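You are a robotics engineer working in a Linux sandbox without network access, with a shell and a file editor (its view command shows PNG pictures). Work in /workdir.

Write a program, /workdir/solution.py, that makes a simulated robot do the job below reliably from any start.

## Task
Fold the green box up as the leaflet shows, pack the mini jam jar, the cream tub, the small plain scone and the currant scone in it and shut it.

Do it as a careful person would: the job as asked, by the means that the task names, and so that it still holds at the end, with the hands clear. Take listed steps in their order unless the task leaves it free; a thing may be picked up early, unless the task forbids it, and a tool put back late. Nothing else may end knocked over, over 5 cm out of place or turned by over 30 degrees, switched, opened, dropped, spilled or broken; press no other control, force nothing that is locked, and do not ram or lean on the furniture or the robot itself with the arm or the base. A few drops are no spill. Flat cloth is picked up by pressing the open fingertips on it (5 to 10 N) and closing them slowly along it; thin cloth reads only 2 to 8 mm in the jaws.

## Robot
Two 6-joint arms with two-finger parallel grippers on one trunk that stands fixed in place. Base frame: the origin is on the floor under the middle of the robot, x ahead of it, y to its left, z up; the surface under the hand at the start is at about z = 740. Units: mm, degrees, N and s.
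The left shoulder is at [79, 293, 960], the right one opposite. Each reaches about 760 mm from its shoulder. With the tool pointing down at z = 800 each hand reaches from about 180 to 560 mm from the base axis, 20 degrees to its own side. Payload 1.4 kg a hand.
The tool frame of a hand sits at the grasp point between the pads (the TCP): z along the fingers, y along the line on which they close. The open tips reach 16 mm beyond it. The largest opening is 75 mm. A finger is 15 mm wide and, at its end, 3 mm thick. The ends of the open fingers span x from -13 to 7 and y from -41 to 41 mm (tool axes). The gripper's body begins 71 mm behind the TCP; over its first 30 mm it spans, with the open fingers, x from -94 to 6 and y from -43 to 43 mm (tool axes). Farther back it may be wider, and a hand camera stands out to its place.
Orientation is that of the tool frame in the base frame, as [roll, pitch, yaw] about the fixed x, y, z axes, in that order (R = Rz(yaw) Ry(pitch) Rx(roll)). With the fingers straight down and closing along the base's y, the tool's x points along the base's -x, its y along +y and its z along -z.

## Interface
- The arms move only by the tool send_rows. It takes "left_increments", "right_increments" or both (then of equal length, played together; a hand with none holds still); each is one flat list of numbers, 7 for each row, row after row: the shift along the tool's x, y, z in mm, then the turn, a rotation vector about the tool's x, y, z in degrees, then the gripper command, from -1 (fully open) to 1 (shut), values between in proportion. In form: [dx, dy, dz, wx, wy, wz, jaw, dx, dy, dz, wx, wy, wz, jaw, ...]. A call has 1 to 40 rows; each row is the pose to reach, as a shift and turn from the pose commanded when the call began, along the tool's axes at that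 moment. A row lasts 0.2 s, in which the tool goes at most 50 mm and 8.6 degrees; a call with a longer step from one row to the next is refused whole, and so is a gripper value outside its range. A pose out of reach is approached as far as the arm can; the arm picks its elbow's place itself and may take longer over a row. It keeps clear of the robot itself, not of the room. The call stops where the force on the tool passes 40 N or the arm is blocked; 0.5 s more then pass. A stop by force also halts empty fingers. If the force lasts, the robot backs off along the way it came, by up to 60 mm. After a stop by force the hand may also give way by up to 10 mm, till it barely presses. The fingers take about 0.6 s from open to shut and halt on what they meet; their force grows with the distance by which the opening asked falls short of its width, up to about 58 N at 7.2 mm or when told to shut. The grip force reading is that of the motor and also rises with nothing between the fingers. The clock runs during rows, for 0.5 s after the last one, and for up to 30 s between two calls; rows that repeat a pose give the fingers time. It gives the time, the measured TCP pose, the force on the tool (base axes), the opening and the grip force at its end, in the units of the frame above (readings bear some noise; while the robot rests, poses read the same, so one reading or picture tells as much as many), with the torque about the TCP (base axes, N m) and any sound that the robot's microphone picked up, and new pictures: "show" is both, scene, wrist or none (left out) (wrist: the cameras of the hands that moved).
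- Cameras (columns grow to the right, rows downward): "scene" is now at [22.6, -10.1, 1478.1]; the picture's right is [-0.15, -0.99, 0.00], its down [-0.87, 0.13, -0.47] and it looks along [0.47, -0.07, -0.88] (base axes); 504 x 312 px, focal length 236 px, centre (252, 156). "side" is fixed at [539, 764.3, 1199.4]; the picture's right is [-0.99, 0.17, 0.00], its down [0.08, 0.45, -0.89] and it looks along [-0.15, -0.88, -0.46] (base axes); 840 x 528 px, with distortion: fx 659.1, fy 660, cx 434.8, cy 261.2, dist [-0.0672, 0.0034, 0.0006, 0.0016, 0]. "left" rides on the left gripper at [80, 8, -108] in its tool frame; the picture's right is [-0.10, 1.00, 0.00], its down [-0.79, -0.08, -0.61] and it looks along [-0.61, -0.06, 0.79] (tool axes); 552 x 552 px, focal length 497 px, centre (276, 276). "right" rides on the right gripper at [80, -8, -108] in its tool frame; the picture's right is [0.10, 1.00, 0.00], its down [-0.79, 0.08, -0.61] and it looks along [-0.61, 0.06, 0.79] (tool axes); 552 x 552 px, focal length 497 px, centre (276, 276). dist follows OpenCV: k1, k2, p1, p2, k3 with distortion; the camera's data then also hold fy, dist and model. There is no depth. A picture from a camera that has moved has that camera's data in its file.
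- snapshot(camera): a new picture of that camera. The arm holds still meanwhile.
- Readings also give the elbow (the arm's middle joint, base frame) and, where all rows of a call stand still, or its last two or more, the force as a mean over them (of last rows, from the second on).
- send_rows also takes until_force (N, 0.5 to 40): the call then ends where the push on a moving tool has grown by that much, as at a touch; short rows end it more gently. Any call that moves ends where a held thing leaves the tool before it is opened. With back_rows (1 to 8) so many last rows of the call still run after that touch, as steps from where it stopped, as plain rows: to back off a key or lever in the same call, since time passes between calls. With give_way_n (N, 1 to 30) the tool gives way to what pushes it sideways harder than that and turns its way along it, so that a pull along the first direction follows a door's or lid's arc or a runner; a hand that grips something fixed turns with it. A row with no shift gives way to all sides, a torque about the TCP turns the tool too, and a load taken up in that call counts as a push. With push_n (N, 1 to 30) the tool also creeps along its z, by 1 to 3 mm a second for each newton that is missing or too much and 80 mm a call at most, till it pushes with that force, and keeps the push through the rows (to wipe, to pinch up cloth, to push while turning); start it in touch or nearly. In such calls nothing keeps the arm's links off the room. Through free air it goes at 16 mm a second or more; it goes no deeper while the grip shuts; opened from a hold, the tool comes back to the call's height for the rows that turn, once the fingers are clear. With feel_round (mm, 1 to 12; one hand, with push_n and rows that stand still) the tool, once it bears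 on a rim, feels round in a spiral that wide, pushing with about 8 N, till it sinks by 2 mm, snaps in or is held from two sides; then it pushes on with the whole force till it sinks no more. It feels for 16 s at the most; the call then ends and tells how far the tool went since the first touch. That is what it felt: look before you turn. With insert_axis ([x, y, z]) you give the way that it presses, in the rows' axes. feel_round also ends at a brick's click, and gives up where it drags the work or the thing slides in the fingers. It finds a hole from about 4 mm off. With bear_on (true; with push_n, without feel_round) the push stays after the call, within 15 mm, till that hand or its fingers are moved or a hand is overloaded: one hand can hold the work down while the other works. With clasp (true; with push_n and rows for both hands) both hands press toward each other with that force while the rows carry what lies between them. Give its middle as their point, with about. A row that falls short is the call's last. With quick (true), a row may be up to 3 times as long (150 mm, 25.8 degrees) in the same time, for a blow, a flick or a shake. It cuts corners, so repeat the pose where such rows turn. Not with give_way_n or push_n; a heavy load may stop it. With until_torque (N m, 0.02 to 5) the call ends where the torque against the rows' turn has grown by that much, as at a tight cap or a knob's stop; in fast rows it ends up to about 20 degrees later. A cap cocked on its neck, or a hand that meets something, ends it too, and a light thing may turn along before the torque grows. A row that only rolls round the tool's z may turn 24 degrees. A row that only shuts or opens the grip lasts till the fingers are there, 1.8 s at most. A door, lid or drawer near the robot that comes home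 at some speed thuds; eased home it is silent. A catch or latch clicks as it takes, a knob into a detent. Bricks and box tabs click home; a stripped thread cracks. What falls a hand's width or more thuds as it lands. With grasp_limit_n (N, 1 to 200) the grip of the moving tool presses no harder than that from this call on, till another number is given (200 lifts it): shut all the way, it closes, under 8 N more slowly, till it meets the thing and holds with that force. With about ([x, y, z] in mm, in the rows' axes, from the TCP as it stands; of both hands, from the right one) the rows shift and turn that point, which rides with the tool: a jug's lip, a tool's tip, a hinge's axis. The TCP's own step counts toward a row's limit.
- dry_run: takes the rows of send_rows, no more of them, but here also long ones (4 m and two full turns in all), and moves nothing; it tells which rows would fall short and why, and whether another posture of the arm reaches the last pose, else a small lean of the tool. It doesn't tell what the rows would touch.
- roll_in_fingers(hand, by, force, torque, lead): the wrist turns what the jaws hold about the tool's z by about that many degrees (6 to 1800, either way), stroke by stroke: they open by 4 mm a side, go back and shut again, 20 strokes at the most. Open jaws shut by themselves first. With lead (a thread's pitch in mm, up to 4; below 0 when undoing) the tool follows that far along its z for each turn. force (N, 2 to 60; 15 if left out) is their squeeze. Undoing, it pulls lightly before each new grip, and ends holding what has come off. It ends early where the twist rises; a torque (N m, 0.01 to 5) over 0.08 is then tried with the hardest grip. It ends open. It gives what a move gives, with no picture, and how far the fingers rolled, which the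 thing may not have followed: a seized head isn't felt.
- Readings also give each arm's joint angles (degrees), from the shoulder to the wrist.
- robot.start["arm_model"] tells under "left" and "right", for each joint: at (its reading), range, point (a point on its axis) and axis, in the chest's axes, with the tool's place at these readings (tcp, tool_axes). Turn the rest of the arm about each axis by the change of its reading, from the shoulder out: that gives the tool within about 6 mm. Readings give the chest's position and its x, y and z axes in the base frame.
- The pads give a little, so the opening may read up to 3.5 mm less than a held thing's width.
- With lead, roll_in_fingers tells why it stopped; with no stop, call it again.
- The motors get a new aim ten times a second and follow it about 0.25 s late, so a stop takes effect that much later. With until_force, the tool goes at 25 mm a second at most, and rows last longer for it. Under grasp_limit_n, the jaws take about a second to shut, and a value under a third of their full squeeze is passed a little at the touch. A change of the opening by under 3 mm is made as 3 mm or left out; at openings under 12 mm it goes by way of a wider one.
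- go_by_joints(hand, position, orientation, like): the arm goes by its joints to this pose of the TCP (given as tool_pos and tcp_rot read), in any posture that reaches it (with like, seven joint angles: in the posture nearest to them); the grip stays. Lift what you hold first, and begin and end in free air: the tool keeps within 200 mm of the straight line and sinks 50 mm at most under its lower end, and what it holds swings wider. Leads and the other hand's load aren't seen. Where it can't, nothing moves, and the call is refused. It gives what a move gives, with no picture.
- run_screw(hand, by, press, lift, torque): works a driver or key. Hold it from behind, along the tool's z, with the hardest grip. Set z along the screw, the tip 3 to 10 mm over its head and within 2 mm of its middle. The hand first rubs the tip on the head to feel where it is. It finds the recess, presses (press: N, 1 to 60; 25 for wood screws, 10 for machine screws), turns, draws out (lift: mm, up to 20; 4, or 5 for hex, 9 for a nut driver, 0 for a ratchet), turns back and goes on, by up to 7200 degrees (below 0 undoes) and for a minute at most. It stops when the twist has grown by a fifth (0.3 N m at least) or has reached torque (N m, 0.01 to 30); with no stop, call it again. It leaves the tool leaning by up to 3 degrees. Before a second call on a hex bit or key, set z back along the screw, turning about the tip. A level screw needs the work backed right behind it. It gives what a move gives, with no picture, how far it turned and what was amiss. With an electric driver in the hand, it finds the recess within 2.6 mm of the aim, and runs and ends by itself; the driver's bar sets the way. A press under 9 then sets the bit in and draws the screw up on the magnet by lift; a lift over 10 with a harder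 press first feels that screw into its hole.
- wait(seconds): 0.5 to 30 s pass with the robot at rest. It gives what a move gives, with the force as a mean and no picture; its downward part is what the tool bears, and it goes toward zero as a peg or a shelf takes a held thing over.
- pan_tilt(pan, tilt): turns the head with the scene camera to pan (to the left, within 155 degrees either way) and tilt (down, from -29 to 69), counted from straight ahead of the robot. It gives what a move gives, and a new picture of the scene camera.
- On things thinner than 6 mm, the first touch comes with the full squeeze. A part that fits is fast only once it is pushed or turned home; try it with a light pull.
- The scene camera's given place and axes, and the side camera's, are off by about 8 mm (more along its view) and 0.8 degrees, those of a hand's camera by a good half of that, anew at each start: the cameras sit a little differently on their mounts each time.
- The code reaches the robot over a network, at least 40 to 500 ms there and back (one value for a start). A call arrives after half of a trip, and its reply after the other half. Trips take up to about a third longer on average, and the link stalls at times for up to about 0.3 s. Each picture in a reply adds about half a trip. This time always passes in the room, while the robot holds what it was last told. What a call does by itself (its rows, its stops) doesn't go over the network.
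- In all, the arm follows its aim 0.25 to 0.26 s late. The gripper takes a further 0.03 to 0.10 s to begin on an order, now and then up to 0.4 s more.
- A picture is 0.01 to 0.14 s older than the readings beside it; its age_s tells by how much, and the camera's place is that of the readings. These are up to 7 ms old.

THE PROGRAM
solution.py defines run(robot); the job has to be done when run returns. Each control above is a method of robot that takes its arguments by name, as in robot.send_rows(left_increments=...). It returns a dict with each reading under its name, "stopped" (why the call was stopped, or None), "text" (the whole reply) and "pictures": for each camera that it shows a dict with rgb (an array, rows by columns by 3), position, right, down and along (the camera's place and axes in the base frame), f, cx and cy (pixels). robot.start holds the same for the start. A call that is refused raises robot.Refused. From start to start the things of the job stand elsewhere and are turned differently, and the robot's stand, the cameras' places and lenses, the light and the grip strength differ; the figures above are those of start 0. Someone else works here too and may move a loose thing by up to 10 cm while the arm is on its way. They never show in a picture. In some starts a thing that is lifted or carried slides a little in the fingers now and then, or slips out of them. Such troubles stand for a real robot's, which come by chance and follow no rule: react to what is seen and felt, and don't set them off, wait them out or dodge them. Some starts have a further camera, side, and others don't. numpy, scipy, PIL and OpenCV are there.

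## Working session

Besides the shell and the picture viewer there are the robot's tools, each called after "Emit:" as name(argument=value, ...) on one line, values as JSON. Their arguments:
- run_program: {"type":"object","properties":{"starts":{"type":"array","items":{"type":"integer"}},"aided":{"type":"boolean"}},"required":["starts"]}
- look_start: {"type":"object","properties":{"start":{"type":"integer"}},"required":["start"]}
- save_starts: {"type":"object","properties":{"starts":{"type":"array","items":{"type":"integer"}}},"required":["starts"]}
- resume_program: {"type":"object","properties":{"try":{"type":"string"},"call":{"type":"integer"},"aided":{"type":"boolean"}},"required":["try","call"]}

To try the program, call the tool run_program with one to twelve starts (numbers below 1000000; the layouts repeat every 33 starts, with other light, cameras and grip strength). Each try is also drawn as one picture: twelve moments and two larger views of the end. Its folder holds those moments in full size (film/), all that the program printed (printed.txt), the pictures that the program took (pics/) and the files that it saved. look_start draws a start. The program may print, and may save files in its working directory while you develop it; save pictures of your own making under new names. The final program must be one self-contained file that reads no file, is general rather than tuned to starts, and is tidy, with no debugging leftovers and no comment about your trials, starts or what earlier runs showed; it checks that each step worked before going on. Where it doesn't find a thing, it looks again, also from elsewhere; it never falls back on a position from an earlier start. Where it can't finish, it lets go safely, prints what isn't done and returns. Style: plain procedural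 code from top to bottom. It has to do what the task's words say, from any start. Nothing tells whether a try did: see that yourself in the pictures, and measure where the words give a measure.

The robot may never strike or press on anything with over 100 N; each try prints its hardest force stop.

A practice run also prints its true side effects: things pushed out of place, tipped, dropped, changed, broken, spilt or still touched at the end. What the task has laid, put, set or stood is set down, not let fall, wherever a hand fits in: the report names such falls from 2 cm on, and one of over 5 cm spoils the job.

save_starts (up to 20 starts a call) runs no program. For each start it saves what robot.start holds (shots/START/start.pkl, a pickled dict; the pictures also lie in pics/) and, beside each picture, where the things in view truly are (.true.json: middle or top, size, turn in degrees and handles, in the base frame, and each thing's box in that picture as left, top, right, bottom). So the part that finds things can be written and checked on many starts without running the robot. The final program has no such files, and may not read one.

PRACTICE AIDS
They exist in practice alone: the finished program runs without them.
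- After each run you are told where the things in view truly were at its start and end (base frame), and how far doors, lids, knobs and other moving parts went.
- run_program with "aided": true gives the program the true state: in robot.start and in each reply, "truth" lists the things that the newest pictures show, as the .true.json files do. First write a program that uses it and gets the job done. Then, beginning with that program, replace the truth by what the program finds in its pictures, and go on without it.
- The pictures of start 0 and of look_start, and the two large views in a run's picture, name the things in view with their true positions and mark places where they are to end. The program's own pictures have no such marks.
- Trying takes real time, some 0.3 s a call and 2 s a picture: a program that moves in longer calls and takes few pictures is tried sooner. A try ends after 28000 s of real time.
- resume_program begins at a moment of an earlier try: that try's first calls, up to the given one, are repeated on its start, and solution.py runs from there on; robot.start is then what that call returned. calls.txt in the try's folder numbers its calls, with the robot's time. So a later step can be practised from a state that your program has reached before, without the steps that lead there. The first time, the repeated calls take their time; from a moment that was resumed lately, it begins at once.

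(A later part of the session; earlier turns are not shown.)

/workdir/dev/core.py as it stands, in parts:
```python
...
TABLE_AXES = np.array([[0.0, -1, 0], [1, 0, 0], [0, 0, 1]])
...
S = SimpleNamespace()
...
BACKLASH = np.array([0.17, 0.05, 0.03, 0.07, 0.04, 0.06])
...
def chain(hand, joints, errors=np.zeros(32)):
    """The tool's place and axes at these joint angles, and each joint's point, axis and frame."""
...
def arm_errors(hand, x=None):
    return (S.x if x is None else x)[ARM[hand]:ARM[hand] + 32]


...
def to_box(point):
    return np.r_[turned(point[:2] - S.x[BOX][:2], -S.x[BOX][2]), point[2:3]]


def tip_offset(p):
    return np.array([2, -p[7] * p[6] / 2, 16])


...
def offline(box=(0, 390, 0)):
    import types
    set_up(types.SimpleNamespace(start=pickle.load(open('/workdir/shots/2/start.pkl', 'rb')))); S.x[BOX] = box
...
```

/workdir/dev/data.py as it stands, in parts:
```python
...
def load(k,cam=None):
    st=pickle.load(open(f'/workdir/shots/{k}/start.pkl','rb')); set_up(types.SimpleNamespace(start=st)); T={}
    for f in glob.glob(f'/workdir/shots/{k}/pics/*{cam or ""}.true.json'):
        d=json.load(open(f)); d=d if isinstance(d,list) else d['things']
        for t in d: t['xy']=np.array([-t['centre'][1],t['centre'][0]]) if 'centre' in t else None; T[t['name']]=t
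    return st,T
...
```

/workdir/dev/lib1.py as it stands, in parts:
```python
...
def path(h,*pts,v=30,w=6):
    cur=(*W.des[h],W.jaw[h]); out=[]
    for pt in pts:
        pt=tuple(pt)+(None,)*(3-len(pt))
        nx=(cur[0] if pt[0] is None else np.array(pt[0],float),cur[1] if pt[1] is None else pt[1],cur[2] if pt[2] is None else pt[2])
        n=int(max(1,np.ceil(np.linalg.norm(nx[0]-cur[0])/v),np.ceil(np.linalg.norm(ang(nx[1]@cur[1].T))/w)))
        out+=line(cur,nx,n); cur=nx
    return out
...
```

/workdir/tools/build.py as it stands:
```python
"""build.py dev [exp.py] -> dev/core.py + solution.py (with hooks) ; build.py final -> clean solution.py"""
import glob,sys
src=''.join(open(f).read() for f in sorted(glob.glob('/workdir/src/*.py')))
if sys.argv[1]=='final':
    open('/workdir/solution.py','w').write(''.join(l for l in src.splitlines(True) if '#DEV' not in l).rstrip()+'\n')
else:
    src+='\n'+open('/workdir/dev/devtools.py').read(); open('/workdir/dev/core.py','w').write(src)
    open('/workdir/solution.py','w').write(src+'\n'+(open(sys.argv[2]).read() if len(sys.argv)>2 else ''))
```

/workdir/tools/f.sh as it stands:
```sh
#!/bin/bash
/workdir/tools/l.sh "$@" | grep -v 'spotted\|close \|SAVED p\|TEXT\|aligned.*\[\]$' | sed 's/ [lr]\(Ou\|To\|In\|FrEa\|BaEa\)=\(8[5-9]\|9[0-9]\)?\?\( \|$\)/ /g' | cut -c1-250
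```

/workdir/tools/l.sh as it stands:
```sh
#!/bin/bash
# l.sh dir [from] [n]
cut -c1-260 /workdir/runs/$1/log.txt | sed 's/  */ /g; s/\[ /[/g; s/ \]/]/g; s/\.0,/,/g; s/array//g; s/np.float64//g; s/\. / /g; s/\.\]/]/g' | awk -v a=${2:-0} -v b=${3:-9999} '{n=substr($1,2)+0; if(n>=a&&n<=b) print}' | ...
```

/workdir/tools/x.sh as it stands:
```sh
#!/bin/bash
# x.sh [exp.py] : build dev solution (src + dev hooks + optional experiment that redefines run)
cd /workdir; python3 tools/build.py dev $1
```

View /workdir/runs/092_start347/film.png

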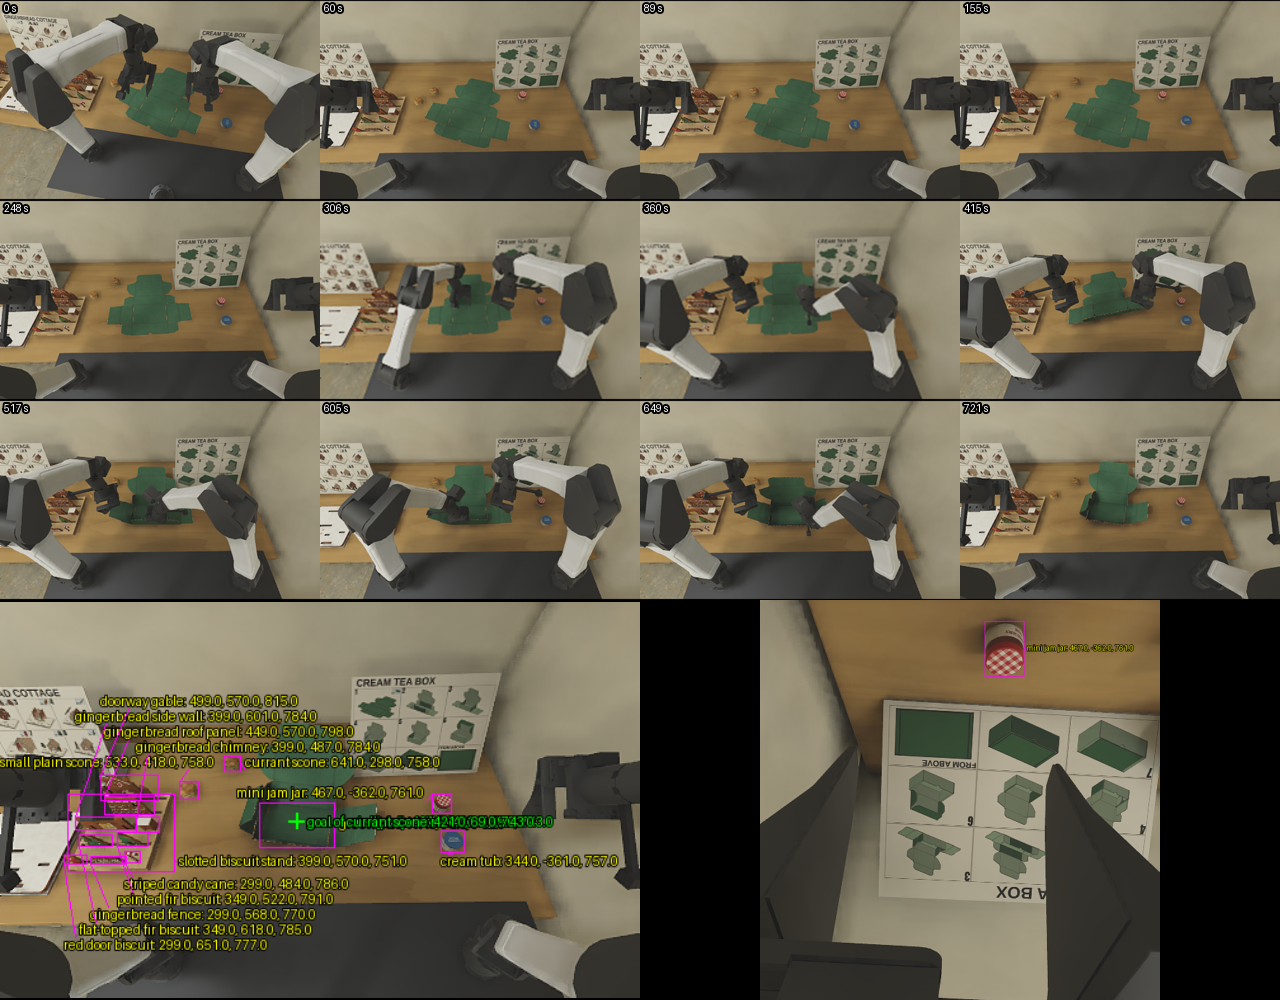

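```bash
cd /workdir && sed -n '86,94p;174,186p;288,296p' runs/092_start347/calls.txt | cut -c1-260; echo; head -c 1500 runs/092_start347/moves.txt; echo; cat dev/devtools.py
```

```text
86 166.0 s send_rows
87 169.7 s send_rows
88 171.2 s send_rows
89 173.6 s send_rows
90 175.5 s send_rows
91 177.2 s wait
92 178.1 s send_rows
93 180.4 s send_rows
94 182.3 s send_rows
174 368.6 s send_rows
175 368.8 s snapshot
176 369.1 s snapshot
177 372.4 s send_rows
178 373.9 s send_rows
179 378.4 s send_rows
180 379.8 s send_rows
181 382.1 s send_rows
182 382.3 s snapshot
183 383.6 s send_rows
184 385.0 s send_rows
185 385.9 s send_rows
186 387.3 s send_rows
288 605.4 s snapshot
289 605.6 s snapshot
290 608.0 s send_rows
291 613.1 s send_rows
292 614.4 s send_rows
293 616.5 s send_rows
294 620.2 s send_rows
295 624.7 s send_rows
296 628.6 s send_rows

-1 -59.526 326.959 150.0 0.0 0.0 0.0 75.0 0.0 0.0 0.0 0.0 0.0 37.523 28.65 85.44 65.904 89.996 37.52 37.965 29.395 84.648 66.444 89.49 38.004 37.987 28.468 85.6 65.744 89.758 37.784 1.0 1.0 -1.0 1.0 -1.0 1.0 -4.3 2.6 -0.3
-1 -186.235 355.001 110.0 -70.0 0.0 0.0 75.0 0.0 0.0 0.0 0.0 0.0 25.836 21.81 104.802 53.984 89.149 -44.004 25.412 22.544 105.218 53.54 88.693 -44.463 25.69 21.487 105.016 53.616 88.862 -44.12 -0.963 1.0 1.0 -1.0 -0.885 -0.963 0.4 -0.7 2.8
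-1 -212.48 320.093 100.0 0.0 -20.0 -10.0 75.0 0.0 0.0 0.0 0.0 0.0 3.583 7.152 128.982 32.516 70.115 5.901 3.237 7.89 129.386 32.082 69.628 6.386 3.652 7.563 129.182 31.688 70.279 6.236 -0.79 1.0 1.0 -1.0 -0.958 1.0 0.1 0.2 2.2
-1 -119.351 354.371 90.0 -100.0 0.0 -15.0 75.0 0.0 0.0 0.0 0.0 0.0 42.381 18.303 117.711 32.953 99.218 -57.882 42.819 19.04 118.121 32.514 99.728 -58.146 42.564 18.514 117.535 32.823 99.391 -57.896 1.0 1.0 1.0 -1.0 1.0 -0.539 0.1 0.0 1.9
-1 -120.266 378.847 100.0 30.0 -10.0 -25.0 75.0 0.0 0.0 0.0 0.0 0.0 22.938 10.073 127.365 15.908 89.701 53.593 22.624 10.81 127.774 15.474 89.258 54.078 22.956 10.065 127.599 15.458 89.553 53.939 -0.72 1.0 1.0 -1.0 -0.873 1.0 -0.6 -1.2 2.8
-1 -415.0 280.0 280.0 0.0 0.0 -30.0 75.0 0.0 0.0 0.0 0.0 0.0 -35.337 -18.616 109.287 64.657 72.784 -30.861 -35.782 -17.869 108.493 65.19 72.27 -31.342 -34.95 -18.888 110.179 64.104 72.944 -30.353 -1.0 1.0 -1.0 1.0 -1.0 -1.0 -1.1 -1.9 -2.6
1 -53.203 315.263 150.0 0.0 3.532 -3.539 75.0 0.0 0.0 0.0 0.0 0.0 49.688 40.088 66.789 68.147 
# development hooks, appended to the build
import pickle, os
np.set_printoptions(suppress=True, linewidth=220, precision=1)
LOG = open('log.txt', 'a') if 'runs' in os.getcwd() else None
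TRUTH = {}
SHOW = [False]
PEEK = [False]
def log(*a): print(f'#{getattr(S, "calls", 0)}', *a, file=LOG, flush=True)
def note_truth(r):
    extra = [k for k in r if not k.startswith(('left', 'right', 'chest', 'head')) and k not in ('clock', 'stopped', 'text', 'pictures', 'truth', 'taken', 'arm_model', 'stops so far')]
    if extra: log('EXTRA', {k: r[k] for k in extra})
    for l in r.get('text', '').split('\n'):
        if any(w in l for w in ('sound', 'click', 'thud', 'heard', 'microphone')): log('TEXT', l[:200])
    if r.get('truth') and r.get('pictures'):
        TRUTH.clear(); TRUTH.update({t['name']: t for t in r['truth']})
def short(n): return ''.join(w[0] if w in ('left', 'right') else w[:2].capitalize() for w in n.replace(' wall', '').replace('lid wing', 'wing').replace(' flap', '').split())
def truth(tag=''):
    b = TRUTH.get('green box')
    log(tag, 'TRUTH', ' '.join(f"{short(n[10:])}={t['now']:.0f}" for n, t in sorted(TRUTH.items()) if 'now' in t and abs(t['now']) > 0.7), b and (-b['centre'][1], b['centre'][0], b['centre'][2], b['yaw'] + 90, b['tilt']))
def estimate(tag=''):
    log(tag, 'EST', ' '.join(f"{short(n)}={crease(n):.0f}" for n in sorted(CREASE) if abs(crease(n)) > 0.7), S.x[BOX])
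def state(h, tag=''):
    log(tag, h[0], 'tip', to_box(tip(h)), 'err', tip(h) - here(h)[:3], 'F', TABLE_AXES @ S.reply[h + '_force'], 'gap', S.reply[h + '_finger_gap'], S.reply.get('sound', ''))
def show_fit(shot, pixels, met, change, prior):
    if not SHOW[0]: return
    log('fit', shot.camera, f'{met.sum()}/{len(met)}', change[:9])
    im = shot.rgb[..., ::-1].copy(); im[shot.hidden > 0] //= 2
    for p, m in zip(pixels, met): cv2.circle(im, (int(p[0]), int(p[1])), 1, (0, 255, 255) if m else (0, 0, 255), -1)
    os.makedirs('fit', exist_ok=True); cv2.imwrite(f'fit/{S.calls:03d}_{shot.camera}.jpg', im)
def save(name):
    pickle.dump({k: v for k, v in S.__dict__.items() if k not in ('robot', 'reply')}, open(name + '.pkl', 'wb')); log('SAVED', name)
def restore(robot, path):
    S.packed, S.held = [], None
    S.__dict__.update(pickle.load(open(path, 'rb'))); S.robot, S.reply = robot, robot.start
    if len(S.x) < SIZE: S.x = np.insert(S.x, 73, 0); S.cov = np.insert(np.insert(S.cov, 73, 0, 0), 73, 0, 1)
    for a in S.arm.values(): a.goal = np.r_[a.goal, np.zeros(12 - len(a.goal))]
def fold_state(**angles):
    x = S.x.copy()
    for k, v in angles.items():
        for n in CREASE:
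            if n == k.replace('_', ' ') or n.endswith(' ' + k.replace('_', ' ')) and k not in ('front', 'back'): x[CREASE[n]] = v
    return x
_G = np.array([(a, b, 0) for a in np.arange(-240, 241, 5.) for b in np.arange(-127, 310, 5.)]); _K = panel_at(_G); _G, _K = np.r_[_G[_K >= 0], EDGE_POINT], np.r_[_K[_K >= 0], EDGE_PANEL]
def panel_cloud(x):
    R, t = panel_frames(x); return np.einsum('nij,nj->ni', R[_K], _G) + t[_K]
def spheres_at(h, p):
    j, m = joints_for(h, p); return body_spheres(h, j, p[6]), m
def clear_panels(sp, x, skip=(), ignore=0, at=None):
    P = panel_cloud(x); k = np.array([not any(NAMES[i] == s for s in skip) for i in range(len(NAMES))])[_K]
    if ignore: sp = sp[np.linalg.norm(sp[:, :3] - at, axis=1) > ignore]
    d = np.linalg.norm(sp[:, None, :3] - P[k][None], axis=2) - sp[:, 3:] - 1.5; i = np.unravel_index(d.argmin(), d.shape)
    return round(d[i]), NAMES[_K[k][i[1]]]
def clear_arms(a, b): return round((np.linalg.norm(a[:, None, :3] - b[None, :, :3], axis=2) - a[:, None, 3] - b[None, :, 3]).min())
def offline(box=(0, 390, 0)):
    import types
    set_up(types.SimpleNamespace(start=pickle.load(open('/workdir/shots/2/start.pkl', 'rb')))); S.x[BOX] = box
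def peek(tag='', cam='side'):
    seen = {}
    for c in cam.split('+'): call('snapshot', camera=c); seen.update(TRUTH)
    TRUTH.update(seen); truth(tag)

def note_move(plans):
    if LOG is None: return
    with open('moves.txt', 'a') as f:
        for h in plans:
            a = S.arm[h]; c = solve_joints(h, *a.command, a.joints)[0]
            print(SIDE[h], *np.r_[a.goal, a.joints, c, read_joints(h), a.way, S.reply[h + '_force']].round(3), file=f)
from scipy.spatial import ConvexHull
def _hull(v): return ConvexHull(np.array(v, float)).equations
def _box(x, y, z): return _hull([(a, b, c) for a in x for b in y for c in z])
_FINGER = {'tip': _hull([(x, y, z) for z, xs, t in ((16, (-4, 7.5), 2.5), (-8, (-26, 7.5), 6.5)) for x in xs for y in (0, t)]),
           'finger': _hull([(x, y, z) for z, xs, t in ((-8, (-26, 7.5), 6.5), (-29, (-45, 7.5), 15)) for x in xs for y in (0, t)]),
           'root': _hull([(x, y, z) for z, xs, t in ((-29, (-45, 7.5), 15), (-50, (-93, 7.5), 23), (-66, (-93, 7.5), 23)) for x in xs for y in (0, t)])}
_BODY = {'plate': _box((-94, 7), (-43, 43), (-80, -66)), 'motor': _box((-70, -12), (-29, 29), (-200, -80)), 'strut': _box((-12, 75), (-12, 12), (-120, -104)), 'camera': _box((70, 104), (-24, 24), (-127, -88))}
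def grip_clear(p, x, skip=(), parts=None):
    "least distances of the gripper's parts to panels and table: list of (distance, part, panel)"
    place, axes = tool_pose(p); keep = ~np.isin(_K, [NAMES.index(s) for s in skip]); L = (panel_cloud(x)[keep] - place) @ axes; K = _K[keep]; out = []
    F = np.c_[L[:, 0], abs(L[:, 1]) - p[6] / 2, L[:, 2]]
    for group, Q in ((_FINGER, F), (_BODY, L)):
        for name, eq in group.items():
            d = (Q @ eq[:, :3].T + eq[:, 3]).max(1) - 1.5
            for k in np.unique(K[d < 30]): out.append((round(d[K == k].min()), name, short(NAMES[k])))
    for name, v in (('root', [(-93, s * (p[6] / 2 + 23), -50) for s in (-1, 1)]), ('plate', [(a, b, -66) for a in (-94, 7) for b in (-43, 43)]), ('camera', [(a, b, c) for a in (70, 104) for b in (-24, 24) for c in (-127, -88)])):
        out.append((round((place + np.array(v) @ axes.T)[:, 2].min()), name, 'table'))
    return sorted(out)
def platform_clear(sp):
    sp = sp[:-7]; d = np.c_[np.maximum(sp[:, 1] - np.where(sp[:, 2] > 60, 160, 140), 0), np.maximum(sp[:, 2] - 125, 0)]
    return round((np.linalg.norm(d, axis=1) - sp[:, 3]).min())
def report(h, p, x, tag='', other=None, under=6):
    sp, m = spheres_at(h, p); seen = {}
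    for d, part, panel in grip_clear(p, x):
        if d < under: seen.setdefault((part, panel), d)
    print(tag, f'j{m:.0f} pl{platform_clear(sp)}', '' if other is None else f'arm{clear_arms(sp, other)}', ' '.join(f'{a}/{b}:{d}' for (a, b), d in seen.items()))

def cheat(h=None, off=(0, 0)):
    "set the estimate from the truth"
    peek('cheat', 'side+scene'); b = TRUTH['green box']; rock = b['tilt']
    S.x[BOX] = (-b['centre'][1] + off[0], b['centre'][0] - 61.5 * (1 - cos(rock)) + off[1], b['yaw'] + 90); S.x[CREASE['floor']] = rock
    for n, t in TRUTH.items():
        k = n[10:].replace(' wall top', ' top').replace(' wall', '').replace('lid wing', 'wing').replace(' flap', '').replace('lid tuck', 'tuck')
        if 'now' in t and k in CREASE: S.x[CREASE[k]] = t['now']
        elif 'now' in t: log('UNKNOWN', n)

def true_name(n): return n[10:].replace(' wall top', ' top').replace(' wall', '').replace('lid wing', 'wing').replace(' flap', '').replace('lid tuck', 'tuck')
def compare(tag=''):
    "estimate against the truth of the newest picture"
    b = TRUTH.get('green box'); out = []; T = {true_name(n): t['now'] for n, t in TRUTH.items() if 'now' in t and n.startswith('green box')}
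    if b: T['floor'] = b['tilt']; out.append(f"d{S.x[BOX] - (-b['centre'][1], b['centre'][0] - 61.5 * (1 - cos(b['tilt'])), b['yaw'] + 90)}")
    out += [f"{short(n)}={crease(n):.0f}" + (f"/{T[n]:.0f}" if n in T and abs(T[n] - crease(n)) > 1.5 else '' if n in T else '?') for n in NAMES if abs(crease(n)) > 1.5 or abs(T.get(n, 0)) > 1.5]
    log('CMP', tag, S.x[BOX], *out)
_KEPT = {}
def keep_truth(merge=False):
    if merge: TRUTH.update({k: v for k, v in _KEPT.items() if k not in TRUTH})
    _KEPT.clear(); _KEPT.update(TRUTH)
def peek(tag='', cam='scene'):
    if 'truth' not in S.robot.start or not PEEK[0]: return
    seen = {}
    for c in cam.split('+'): call('snapshot', camera=c); seen.update(TRUTH)
    TRUTH.update(seen); truth(tag)

def note_room(h, p):
    sp = spheres_at(h, p)[0]; a = platform_clear(sp); b = clear_arms(sp, spheres_at(OTHER[h], S.arm[OTHER[h]].goal)[0])
    if a < 12 or b < 10: log('TIGHT', h, 'platform', a, 'arms', b, p[:7])

def note_failure():
    import traceback
    log('FAILED', traceback.format_exc().splitlines()[-1], [f'{f.name}:{f.lineno}' for f in traceback.extract_tb(__import__('sys').exc_info()[2])]); save('failed')
_BEND = {}
def note_bend(h, p, miss):
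    b = np.linalg.norm(miss[3:6]) / 0.3
    if b > 3 and b > _BEND.get(S.calls, 0) + 4: _BEND[S.calls] = b; log('BEND', h, round(b), p[:6])
def where():
    import traceback
    return '/'.join([f.name for f in traceback.extract_stack() if f.name not in ('where', 'move', 'move_both')][-2:])
```

```bash
cd /workdir && grep -n SAVED runs/092_start353/log.txt | head -20; tools/f.sh 092_start353 120 400 | cut -c1-230
```

```text
18:#35 SAVED cal
78:#147 SAVED laid_out
86:#167 SAVED ear
90:#178 SAVED back
108:#202 SAVED front
129:#261 SAVED left
139:#282 SAVED right
143:#291 SAVED up
168:#325 SAVED failed
#120 CMP [-32 400.1 -0.9] d[-8 -3.9 0.1]
#121 CMP [-32 400.2 -0.9] d[-8 -3.8 0.1]
#123 CMP [-30.8 400.3 -0.9] d[-6.8 -3.7 0.1]
#125 CMP [-31.1 400.3 -0.9] d[-7.1 -3.7 0.1]
#127 CMP [-31.3 400.4 -0.9] d[-7.3 -3.6 0.1]
#129 CMP [-31.2 400.4 -0.9] d[-7.2 -3.6 0.1]
#131 CMP [-31.2 400.4 -0.9] d[-7.2 -3.6 0.1]
#133 CMP [-31.7 400.1 -0.8] d[-7.7 -3.9 0.2]
#136 CMP [-31.4 400.6 -0.7] d[-7.4 -3.4 0.3]
#138 CMP [-31.1 400.3 -0.7] d[-7.1 -3.7 0.3]
#140 CMP [-31.4 400.7 -0.6] d[-7.4 -3.3 0.4]
#142 CMP [-31.3 400.8 -0.7] d[-7.3 -3.2 0.3]
#144 CMP [-31.4 400.8 -0.7] d[-7.4 -3.2 0.3]
#146 CMP [-31.8 400.5 -0.7] d[-7.8 -3.5 0.3]
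#147 SAVED laid_out
#153 CMP [-31.3 400.9 -0.8] d[-7.3 -3.1 0.2]
#155 edge r tip [154.3 90.9 0.7] err [-3.1 2 -0.3] F [8.8 -6.5 6.9] gap 0.0 
#160 CMP [-31.9 400.9 -0.6] d[-6.9 -3.1 0.4] rBaEa=9
#167 aligned [-4.5 3 -0.5] [('right back ear', 90, 90)]
#167 CMP [-32 401.1 -0.6] d[-7 -2.9 0.4] 
#167 SAVED ear
#172 ear r tip [100.4 101.7 37.3] err [0.8 0.2 2.8] F [1.7 -4.8 0.1] gap 2.0 
#178 aligned [0 0 0.8] [('back', 20, 18)]
#178 CMP [-29.3 400.2 0.1] d[-7.3 -4.1 1.1] Fl=17 Ba=17? 
#178 SAVED back
#184 CMP [-30 402.9 0.6] d[-9 -2.9 0.6] Fl=0/4 Fr=34/28 Ba=17 lOu=0/2 
#184 r tip [40.1 -107.9 21.7] err [2.2 -2 -2.3] F [0.2 -3.3 -3.3] gap 69.4 
#185 sweep 46 lag 10.2 force 2.5 [41.5 -102.5 26.5]
#186 sweep 47 lag -0.6 force 4.1 [41.4 -93.5 33.5]
#187 sweep 60 lag -2.3 force 4.7 [40.7 -83.1 40.2]
#188 sweep 76 lag 0.1 force 5.1 [41.7 -74.1 43.9]
#189 sweep 89 lag -3.6 force 5.8 [42.5 -60.7 46.6]
#190 sweep 106 lag -2.9 force 6.1 [42.7 -47.4 46.3]
#191 sweep 123 lag -3.4 force 6.3 [42.4 -33.8 41.8]
#192 sweep 140 lag -1.2 force 6.1 [42.2 -23.7 34.3]
#193 EXTRA {'stopped in row 2 (left hand)': 'the force on the tool passed its limit at 40 N (the readings are from after the stop); the commanded pose is now the measured one'}
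#193 STOP fold_front_wall/sweep stopped in row 2 (left hand): the force on the tool passed its limit at 40 N (the readings are from after the stop); the commanded pose is now the measured one []
#195 STOP fold_front_wall/let_go None ['left hand out of reach, approached as far as the arm can: row 19 (row 19: joint 4 at its end (1 is at the shoulder); short by 5.0 mm and 0.0 degrees)']
#196 STOP stand_by/travel None ['left hand out of reach, approached as far as the arm can: row 1 (row 1: joint 4 at its end (1 is at the shoulder); short by 21.0 mm and 0.0 degrees)']
#202 aligned [-4.5 12.8 2.8] [('floor', 17, 18), ('front', 86, 87), ('left front ear', -36, -3)]
#202 CMP [-27.9 411.9 3.8] d[-7.9 -3.8 0.8] Fl=16 Fr=88/74 Ba=16? rFrEa=-3/-1 
#202 SAVED front
#205 front r tip [58.4 -47.2 71.1] err [0.4 -0 -2.3] F [0.1 1 1.3] gap 2.3 
#208 CMP [-26.9 389.3 0.3] d[-7.9 -3.7 0.3] Fr=88 Ba=16 rFrEa=-3/-1 rBaEa=88/90
#214 aligned [3.8 3.8 1] [('left front ear', 94, 93)]
#214 CMP [-26.9 389.2 0.4] d[-7.9 -2.8 0.4] Fr=88 Ba=16 lFrEa=94/91 rFrEa=-3/-1 rBaEa=88/90
#221 aligned [6.8 4.5 0.5] [('left back ear', 90, 90)]
#221 CMP [-26.1 389.3 0.2] d[-7.1 -2.7 0.2] Fr=88 Ba=12 lFrEa=93/91 rFrEa=-3/-1 rBaEa=88/90
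#230 aligned [0 0 -1] [('left outer', 40, 45)]
#230 CMP [-20.3 383.5 -0.1] d[-8.3 -3.5 0.9] Fr=88 Ba=13? lOu=42/40 lFrEa=93/91 rFrEa=-3/-1 rBaEa=87/90
#233 ear l tip [-97.7 94.3 43.6] err [1.9 0.9 1.1] F [-0.6 -5.3 0.1] gap 2.0 
#239 aligned [3 4.5 1] [('back', 33, 22)]
#239 CMP [-19.7 383.3 -0] d[-6.7 -3.7 1] Fr=88 Ba=27? lOu=41/40 lFrEa=93/91 rFrEa=-3/-1 rBaEa=87/90
#242 ear l tip [-98.3 83.1 50.5] err [1.3 0.8 1.5] F [-1.1 -3.9 0.8] gap 2.0 
#248 aligned [2.2 5.2 0.5] [('back', 41, 25)]
#248 CMP [-19.9 383.3 0] d[-6.9 -3.7 1] Fr=88 Ba=32 lOu=41 lFrEa=93/90 rFrEa=-2/-1 rBaEa=87/90
#251 ear l tip [-98.5 78.4 52.3] err [1.1 0.8 1.6] F [-1.5 -5.5 0.5] gap 2.0 
#257 aligned [2.2 5.2 0.5] [('back', 44, 28)]
#257 CMP [-20 383.2 0] d[-7 -3.8 1] Fr=88 Ba=36 lOu=41/40 lFrEa=93/90 rFrEa=-2/-1 rBaEa=87/90
#261 aligned [-4.5 0 0] [('floor', 0, 6)]
#261 CMP [-20.2 383.5 0.1] d[-7.2 -3.5 1.1] Fr=88? Ba=36? lOu=41/40 lFrEa=93/90 lBaEa=89/88 rFrEa=-3/-1 rBaEa=87/90
#261 SAVED left
#264 front l tip [-58.3 -62.8 40.1] err [-0.3 -0.1 -0.9] F [-1.1 -0.1 1.5] gap 2.3 
#267 CMP [-26.2 386.4 -0.4] d[-7.2 -3.6 0.6] Fr=89 Ba=36 lOu=41/39 lFrEa=93/90 lBaEa=89/88 rFrEa=-2 
#268 TIGHT right platform 56 arms 9 [32.2 334.9 43.2 14.7 12 -8.1 0]
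#268 TIGHT right platform 56 arms 9 [32.2 334.9 43.2 14.7 12 -8.1 0]
#273 aligned [-6 0 0] [('right front ear', 94, 93)]
#273 CMP [-26.1 386.1 -0.5] d[-7.1 -3.9 0.5] Fr=89 Ba=36 lOu=41/39 lFrEa=93/90 lBaEa=89/88 rFrEa=92/91 
#282 aligned [-1.5 0.8 1.5] [('right outer', 40, 45)]
#282 CMP [-31.8 384.1 0.4] d[-6.8 -3.9 0.4] Fr=88 Ba=36? lOu=41/39 lFrEa=93/90 lBaEa=89/87 rOu=42/40 rBaEa=88?
#282 SAVED right
#285 ear r tip [98.6 75.7 54] err [-1 0.8 2.4] F [2.1 -5.6 0.7] gap 2.0 
#291 CMP [-32.2 386.8 0.7] d[-7.2 -1.2 0.7] Fr=89? Ba=88 lOu=41? lBaEa=89? rOu=42/40 rBaEa=88/89
#291 SAVED up
#300 EXTRA {'stopped in row 3 (left hand)': 'the held thing left the tool; the commanded pose is now the measured one'}
#300 STOP lock_sides/roll_side stopped in row 3 (left hand): the held thing left the tool; the commanded pose is now the measured one []
#301 EXTRA {'stopped in row 4 (left hand)': 'the held thing left the tool; the commanded pose is now the measured one'}
#301 STOP lock_sides/seat_side stopped in row 4 (left hand): the held thing left the tool; the commanded pose is now the measured one []
#303 pinched l tip [-82.1 29.3 40.1] err [17.2 19.5 23.1] F [-0.2 -4.3 14.3] gap 25.7 
#304 12 l tip [-82.3 28.3 32.7] err [16.9 18.5 18.7] F [-1.1 -5 19.8] gap 25.5 
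#305 17 l tip [-82.3 27.7 27] err [17 17.9 13] F [0 -1.1 17.8] gap 25.4 
#306 EXTRA {'stopped in row 2 (left hand)': 'the arm was blocked; the commanded pose is now the measured one'}
#306 STOP lock_sides/seat_side stopped in row 2 (left hand): the arm was blocked; the commanded pose is now the measured one []
#306 21 l tip [-79.6 33.5 26.7] err [0 0 0] F [0.4 0.5 0.1] gap 25.1 
#307 EXTRA {'stopped in row 12 (left hand)': 'the arm was blocked; the commanded pose is now the measured one'}
#307 STOP lock_sides/seat_side stopped in row 12 (left hand): the arm was blocked; the commanded pose is now the measured one []
#307 24 l tip [-82.5 23.1 19.5] err [0 0 0] F [-0.9 1.5 1.3] gap 21.2 
#311 pinched l tip [-91.7 7.7 14.6] err [7.8 -2.2 -2.4] F [4 1.9 2.1] gap 9.0 
#312 12 l tip [-91.2 6.1 12.2] err [8.4 -3.7 -1.8] F [2.9 -0.4 14.2] gap 8.9 
#313 17 l tip [-92.3 3 9.7] err [7.2 -6.9 -4.3] F [3.5 -0.8 19.2] gap 8.9 
#314 21 l tip [-92.5 2 8.9] err [7.1 -7.9 -5.1] F [3.1 0.4 20.1] gap 8.9 
#315 24 l tip [-92.3 1.5 8.4] err [7.3 -8.4 -5.6] F [3 2 24.5] gap 9.0 
#319 pinched l tip [-93.8 5.6 13.7] err [5.7 -4.3 -3.3] F [3.7 -0.4 2.2] gap 9.0 
#320 12 l tip [-92.8 3.9 11.8] err [6.8 -6 -2.2] F [1.5 0 15.1] gap 9.0 
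#321 17 l tip [-93.9 1.2 9.9] err [5.7 -8.8 -4.1] F [2.4 -1.1 18.9] gap 9.0 
#322 21 l tip [-94.5 -0.4 8.5] err [5.1 -10.3 -5.5] F [2 -0.3 23.4] gap 9.0 
#323 24 l tip [-94.8 -1.7 6.5] err [4.9 -11.6 -7.5] F [2 0.8 25.1] gap 9.0 
#325 FAILED <run_path>.Failed: the left side wall does not lock ['run:2066', 'fold_box:1747', 'lock_sides:1780', 'seat_side:1734']
#325 SAVED failed
```

```bash
cd /workdir && cat > tools/mv.py <<'EOF'
# mv.py DIR pkl hand from to : where the tip got to for the moves in moves.txt
import sys, pickle; sys.path.insert(0,'/workdir/dev')
from core import *
d=sys.argv[1]; offline(); S.__dict__.update(pickle.load(open(f'/workdir/runs/{d}/{sys.argv[2]}.pkl','rb')))
rows=np.loadtxt(f'/workdir/runs/{d}/moves.txt')
for k,r in enumerate(rows):
    if not int(sys.argv[3])<=k<=int(sys.argv[4]): continue
    h='left' if r[0]<0 else 'right'; g=r[1:13]; q=r[25:31]
    pl,ax=chain(h,q-BACKLASH*r[31:37],arm_errors(h))[:2]; t=pl+ax@tip_offset(g)
    print(k,h[0],to_box(g[:3]).round(),g[3:8].round(),g[8:11].round(1),'err',(t-g[:3]).round(1),'F',TABLE_AXES@r[37:40],q.round())
EOF
tools/x.sh; ls dev exp | head -60; grep -c . runs/092_start347/moves.txt; python3 tools/mv.py 092_start347 back 0 400 | grep -n -- '-25\.*\]' | head
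```

```text
dev:
__pycache__
body.py
core.py
data.py
devtools.py
fake.py
half.txt
kin.py
layouts.pkl
lib0.py
lib1.py
mk_layouts.py
sim.py
t_find.py
vis0.py
world.py

exp:
e1.py
e10.py
e2.py
e3.py
e4.py
e5.py
e6.py
e7.py
e8.py
e9.py
lib.py
254
91:90 l [-21.  28.   3.] [  2. -15.   7.  70.   0.] [  0.   0. -25.] err [-9.1  6.2  5.2] F [ 1.6 -0.2 29.3] [20. 59. 68. 54. 76. 23.]
122:121 l [-25.  30.   3.] [  2. -15.   7.  70.   0.] [  0.   0. -25.] err [-8.9  6.6  8.8] F [ 1.7 -0.1 29. ] [19. 60. 67. 56. 74. 22.]
```

```bash
cd /workdir && python3 tools/mv.py 092_start347 back 86 126; for s in 353 352 337 333 339; do echo $s; python3 tools/mv.py 092_start$s back 0 400 | grep -B2 -- '-25\.*\] err'; done
```

```text
86 r [ 59.  17. 100.] [-30.  10. -25.  75.   0.] [0. 0. 0.] err [-0.5  3.6  2.5] F [-0.1 -1.8  1.8] [37. 30. 99. 23. 96. 66.]
87 r [ 475. -139.  280.] [  0.   0. -30.  75.   0.] [0. 0. 0.] err [ 2.1 -1.9 -0.9] F [-2.5 -0.9 -3.4] [-36. -20. 112.  63.  73. -33.]
88 l [-21.  28.  10.] [  2. -15.   7.  70.   0.] [0. 0. 0.] err [-5.8  6.5  4.9] F [-0.6 -0.2  2.1] [19. 58. 69. 54. 73. 23.]
89 l [-21.  28.   3.] [  2. -15.   7.  70.   0.] [0. 0. 0.] err [-5.9  6.9 11.3] F [-0.4  0.2  6.5] [19. 59. 69. 54. 73. 23.]
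90 l [-21.  28.   3.] [  2. -15.   7.  70.   0.] [  0.   0. -25.] err [-9.1  6.2  5.2] F [ 1.6 -0.2 29.3] [20. 59. 68. 54. 76. 23.]
91 r [209. -35. 150.] [77.  6.  0. 75.  0.] [0. 0. 0.] err [ 1.3 -2.   1.2] F [ 1.6 -3.2 -0.8] [ 29.  23.  93.  60.  84. -49.]
92 r [165.  89.  13.] [ 2. 14.  1.  0.  0.] [0. 0. 0.] err [1.1 1.5 1. ] F [-1.2  4.   0.4] [18. 68. 49. 58. 76. 16.]
93 r [159.  89.   1.] [ 2. 14.  1.  0.  0.] [-6.5 -0.3 -6. ] err [-3.5  2.9  3.6] F [ 8.4 -1.6  7.8] [19. 70. 47. 57. 75. 17.]
94 r [144.  89.  40.] [  2. -11.  -0.   0.   0.] [-5.4 -0.2 -3.8] err [  6.    4.6 -10.7] F [ 8.5 -2.7  0.7] [ 28.  76.  27.  74. 100.  25.]
95 r [184.  89.  70.] [  2. -11.  -0.   0.   0.] [0. 0. 0.] err [1.3 1.7 4.8] F [-1.6  3.7 -0.8] [ 24.  72.  26.  81. 100.  21.]
96 r [207. -35. 150.] [77.  6.  0. 75.  0.] [0. 0. 0.] err [ 0.7  1.7 -0.6] F [ 0.6  2.4 -0.4] [ 29.  25.  92.  60.  84. -49.]
97 r [164.  90.  13.] [ 2. 12.  1.  0.  0.] [0. 0. 0.] err [-1.3 -1.4  1.1] F [ 0.9 -1.2  1.2] [19. 69. 47. 59. 77. 16.]
98 r [158.  90.   1.] [ 2. 12.  1.  0.  0.] [-6.5 -0.3 -6. ] err [-3.2 -1.1  3.7] F [ 9.6 -7.3  8.6] [20. 72. 44. 60. 77. 17.]
99 r [143.  89.  40.] [  2. -13.  -1.   0.   0.] [-5.4 -0.2 -3.8] err [ 4.3  1.5 -7.8] F [ 9.  -2.5  1. ] [ 29.  77.  24.  76. 101.  26.]
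100 r [183.  90.  70.] [  2. -13.  -1.   0.   0.] [0. 0. 0.] err [ 4.6 -0.6 -0.1] F [ 2.6 -5.2 -1.8] [ 24.  72.  27.  81. 102.  21.]
101 r [207. -34. 150.] [77.  6.  0. 75.  0.] [0. 0. 0.] err [-0.9  0.5 -0.9] F [-2.7  3.6  0.6] [ 29.  25.  92.  60.  84. -49.]
102 r [177. 101.  33.] [ 3. 50. -8.  0.  0.] [0. 0. 0.] err [ 1.4 -4.1 -1.4] F [-0.4 -5.8  1.5] [ 6. 59. 78. 25. 41. 11.]
103 r [147. 101.   3.] [ 3. 50. -8.  0.  0.] [0. 0. 0.] err [1.2 1.2 4.5] F [0.8 0.4 0.7] [ 9. 62. 78. 17. 42. 16.]
104 r [ 59. 100.  10.] [23. 18. -9.  0.  0.] [-0.4 -0.  -3. ] err [0.4 1.1 1.7] F [ 2.6 -6.4  4. ] [30. 69. 47. 46. 79.  9.]
105 r [116. 100. 103.] [13. 29. -9.  0.  0.] [0. 0. 0.] err [ 1.3  0.2 -2.8] F [-1.5  1.  -2. ] [19. 52. 63. 45. 66. 11.]
106 r [207. -34. 150.] [78.  6.  0. 75.  0.] [0. 0. 0.] err [ 1.3  1.2 -2.4] F [-0.5  4.3  0.3] [ 29.  25.  92.  60.  84. -49.]
107 l [-21.  28.  73.] [  2. -15.   7.  70.   0.] [0. 0. 0.] err [-7.2  6.7 -3. ] F [ 0.3 -0.3 -1.9] [19. 55. 63. 65. 73. 23.]
108 l [-203.  -38.  150.] [-72.  -6.  -0.  75.   0.] [0. 0. 0.] err [-6.9  6.9  2.9] F [0.8 2.5 1.9] [  8.  13. 106.  60.  84. -62.]
109 r [100.  87. 104.] [  3.   1. -23.  36.   0.] [0. 0. 0.] err [-1.3  1.5  2.2] F [-0.3 -0.6  1.2] [ 33.  47.  65.  46. 101.  28.]
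110 r [100. 102.  34.] [  3.   1. -11.  36.   0.] [0. 0. 0.] err [-1.3  0.9  2.7] F [  5.1 -11.    1.3] [30. 72. 32. 64. 94. 27.]
111 r [100. 102.  34.] [  3.   1. -11.   0.   0.] [0. 0. 0.] err [-0.9  0.7  0.2] F [-2.2  1.5  0.5] [30. 73. 32. 64. 94. 27.]
112 r [100.  66.  53.] [  3.   3. -57.   0.   0.] [ 0.   0.  -4.5] err [0.2 1.1 2.7] F [-0.3  0.7  7.8] [ 43.  36. 118. -25. 123.  24.]
113 r [100.  82.  49.] [  3.   2. -38.   0.   0.] [ 0.  0. -2.] err [-0.4  1.2  1.8] F [ 4.  -3.6  2.9] [ 36.  41.  95.  10. 110.  28.]
114 r [100.  62. 119.] [  3.   2. -38.  36.   0.] [0. 0. 0.] err [-0.1 -0.7 -3. ] F [ 0.5  0.5 -1.3] [ 38.  31.  95.  21. 111.  29.]
115 r [207. -33. 150.] [78.  6.  0. 75.  0.] [0. 0. 0.] err [ 0.8 -0.3 -1.2] F [-2.3  2.3  0.4] [ 28.  25.  92.  60.  84. -49.]
116 r [  38. -135.   65.] [ 90.  25. -32.  72.  -1.] [0. 0. 0.] err [-1.9 -2.5 -0.1] F [0.4 0.2 1.1] [ 64.  18. 130.  -7. 107. -32.]
117 r [  38. -105.   20.] [ 90.  25. -32.  72.  -1.] [0. 0. 0.] err [-0.4  0.2 -1.1] F [ 2.7 -1.5  2. ] [ 59.  28. 129. -18. 103. -36.]
118 l [-25.  30.  19.] [  2. -15.   7.  70.   0.] [0. 0. 0.] err [-5.6  6.8  3.4] F [-0.3 -1.   1.7] [19. 59. 67. 56. 73. 22.]
119 l [-25.  30.   3.] [  2. -15.   7.  70.   0.] [0. 0. 0.] err [-5.6  7.3 18. ] F [-1.5 -2.3  7.9] [19. 59. 67. 56. 73. 22.]
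120 r [  38. -103.   24.] [ 90.  25. -32.  69.  -1.] [-0.   0.7  1.2] err [-0.3  1.4 -1. ] F [ 1.4 -1.8 -3.1] [ 59.  28. 129. -17. 104. -36.]
121 l [-25.  30.   3.] [  2. -15.   7.  70.   0.] [  0.   0. -25.] err [-8.9  6.6  8.8] F [ 1.7 -0.1 29. ] [19. 60. 67. 56. 74. 22.]
122 r [ 38. -92.  34.] [ 90.  26. -31.  62.  -1.] [-0.1  1.8  1.8] err [  6.4 -13.2 -12.5] F [-1.7 -4.1 -5.4] [ 58.  28. 127. -12. 100. -37.]
123 r [ 38. -96.  28.] [ 90.  26. -32.  67.  -1.] [-0.1  2.7  4. ] err [ 7.1 -6.3 -6.1] F [ 0.2 -3.2 -2.6] [ 58.  28. 128. -13. 102. -38.]
124 r [ 38. -95.  30.] [ 90.  26. -31.  66.  -1.] [-0.1  3.7  5. ] err [ 5.9 -4.2 -3.9] F [ 2.2 -6.8 -4.8] [ 58.  27. 128. -13. 102. -38.]
125 r [ 38. -92.  33.] [ 90.  26. -31.  63.  -1.] [-0.2  5.   5.4] err [ 2.8 14.2  6.6] F [ 2.3 -4.7 -3.3] [ 57.  26. 127. -14. 104. -39.]
126 r [ 38. -71.  47.] [ 90.  27. -30.  49.  -1.] [-0.2  6.5  2. ] err [11.3  9.5 -1.5] F [ 3.3 -6.2 -2.4] [ 53.  26. 125. -11. 100. -40.]
353
104 l [-27.  31.  10.] [ -1. -15.   8.  70.   0.] [0. 0. 0.] err [ 1.4 -1.4  5. ] F [-0.7 -0.8  3.1] [26. 60. 65. 53. 72. 21.]
105 l [-27.  31.   3.] [ -1. -15.   8.  70.   0.] [0. 0. 0.] err [ 1.  -1.3 11.2] F [-1.6 -3.4  4.9] [26. 60. 65. 53. 72. 21.]
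106 l [-27.  31.   3.] [ -1. -15.   8.  70.   0.] [  0.   0. -25.] err [-1.5 -1.4  4.2] F [ 1.  -1.1 29.6] [26. 61. 65. 53. 75. 22.]
--
130 l [-25.  30.   3.] [  0. -15.   8.  70.   0.] [0. 0. 0.] err [ 0.8 -0.1 19.9] F [-2.8 -1.6  9.1] [26. 59. 65. 54. 72. 22.]
131 r [  38. -103.   24.] [ 88.  24. -33.  69.  -1.] [-0.   0.7  1.2] err [-1.5  2.5  0.6] F [ 0.9 -1.8 -3. ] [ 55.  23. 136. -16. 104. -36.]
132 l [-25.  30.   3.] [  0. -15.   8.  70.   0.] [  0.   0. -25.] err [-3.5 -2.   5.4] F [ 2.3  0.6 28. ] [26. 61. 65. 53. 75. 22.]
352
74 l [-25.  28.  10.] [  3. -15.   7.  70.   0.] [0. 0. 0.] err [1.1 0.6 5.8] F [0.8 1.9 3.3] [28. 64. 59. 57. 71. 32.]
75 l [-25.  28.   3.] [  3. -15.   7.  70.   0.] [0. 0. 0.] err [ 1.2  0.6 12.4] F [-0.8  0.8  5.3] [28. 64. 59. 57. 71. 32.]
76 l [-25.  28.   3.] [  3. -15.   7.  70.   0.] [  0.   0. -25.] err [-2.2 -0.3  5.6] F [ 0.1 -1.2 29.6] [29. 64. 60. 56. 72. 32.]
--
100 l [-25.  30.   3.] [  3. -15.   7.  70.   0.] [0. 0. 0.] err [ 0.6  1.3 20.2] F [-0.9  1.2  9.8] [28. 63. 58. 58. 70. 32.]
101 r [  38. -103.   24.] [ 91.  26. -32.  69.  -1.] [-0.   0.7  1.2] err [-0.7  1.2 -0. ] F [-0.1 -2.1 -2.8] [ 48.  19. 144. -19.  97. -41.]
102 l [-25.  30.   3.] [  3. -15.   7.  70.   0.] [  0.   0. -25.] err [-2.7 -0.5  7.5] F [ 2.1  2.2 29.6] [29. 64. 59. 57. 73. 32.]
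337
74 l [-25.  29.  10.] [  2. -15.   7.  70.   0.] [0. 0. 0.] err [1.8 0.3 4.4] F [-0.1 -0.2  2.9] [28. 64. 57. 56. 73. 28.]
75 l [-25.  29.   3.] [  2. -15.   7.  70.   0.] [0. 0. 0.] err [ 2.   0.3 10.8] F [1.  5.9 6. ] [28. 64. 57. 56. 73. 28.]
76 l [-25.  29.   3.] [  2. -15.   7.  70.   0.] [  0.   0. -25.] err [-1.1 -0.1  4.1] F [ 0.3 -3.2 29.1] [29. 65. 57. 56. 76. 28.]
--
105 l [-25.  30.   3.] [  2. -15.   7.  70.   0.] [0. 0. 0.] err [ 0.8  0.8 18.9] F [-1.3  1.4  8.3] [28. 63. 57. 57. 73. 28.]
106 r [  38. -103.   24.] [ 90.  25. -32.  69.  -1.] [-0.   0.7  1.2] err [-2.2  2.2  1.2] F [ 0.4 -1.1 -3.4] [ 50.  19. 143. -23.  96. -45.]
107 l [-25.  30.   3.] [  2. -15.   7.  70.   0.] [  0.   0. -25.] err [-2.8 -1.6  5.2] F [ 1.9 -0.5 29.7] [28. 64. 58. 56. 75. 28.]
333
84 l [-23.  30.  10.] [ -0. -15.   8.  70.   0.] [0. 0. 0.] err [ 0.5 -0.5  4.3] F [0.  2.4 3.6] [21. 58. 70. 52. 72. 16.]
85 l [-23.  30.   3.] [ -0. -15.   8.  70.   0.] [0. 0. 0.] err [ 0.6 -0.3 10.6] F [-2.2 -2.   5.4] [21. 58. 70. 52. 72. 16.]
86 l [-23.  30.   3.] [ -0. -15.   8.  70.   0.] [  0.   0. -25.] err [-2.8  0.4  4.7] F [ 1.  -2.6 29.9] [21. 59. 69. 53. 74. 16.]
--
115 l [-25.  30.   3.] [  1. -15.   8.  70.   0.] [0. 0. 0.] err [ 0.7 -0.3 18.9] F [-2.3 -3.6  8.9] [20. 57. 71. 52. 72. 17.]
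116 r [  38. -103.   24.] [ 89.  25. -32.  69.  -1.] [-0.   0.7  1.2] err [-0.3  1.6  0.8] F [-2.2 -0.6 -4.1] [ 59.  28. 126. -13. 103. -39.]
117 l [-25.  30.   3.] [  1. -15.   8.  70.   0.] [  0.   0. -25.] err [-3.1 -0.6  5.6] F [ 0.2 -1.8 30.9] [21. 58. 70. 52. 74. 17.]
339
74 l [-25.  30.  10.] [ -0. -15.   8.  70.   0.] [0. 0. 0.] err [0.7 0.6 4.7] F [2.2 5.3 2.5] [31. 68. 50. 59. 72. 29.]
75 l [-25.  30.   3.] [ -0. -15.   8.  70.   0.] [0. 0. 0.] err [ 0.8  0.2 10.6] F [-2.5 -1.   5.9] [31. 68. 50. 59. 72. 29.]
76 l [-25.  30.   3.] [ -0. -15.   8.  70.   0.] [  0.   0. -25.] err [-2.5 -0.1  2.9] F [-0.2 -1.5 29.2] [31. 69. 50. 59. 74. 29.]
--
100 l [-25.  30.   3.] [ -0. -15.   8.  70.   0.] [0. 0. 0.] err [ 0.4 -1.3 19.7] F [-1.4 -1.7  6.8] [31. 67. 50. 60. 72. 29.]
101 r [  38. -103.   24.] [ 88.  24. -33.  69.  -1.] [0.  0.7 1.2] err [-1.4  2.2  1.7] F [-0.6 -0.4 -5. ] [ 48.  15. 148. -24.  97. -43.]
102 l [-25.  30.   3.] [ -0. -15.   8.  70.   0.] [  0.   0. -25.] err [-3.5 -1.7  4.8] F [-0.3 -3.1 27.9] [31. 68. 50. 59. 74. 29.]
```

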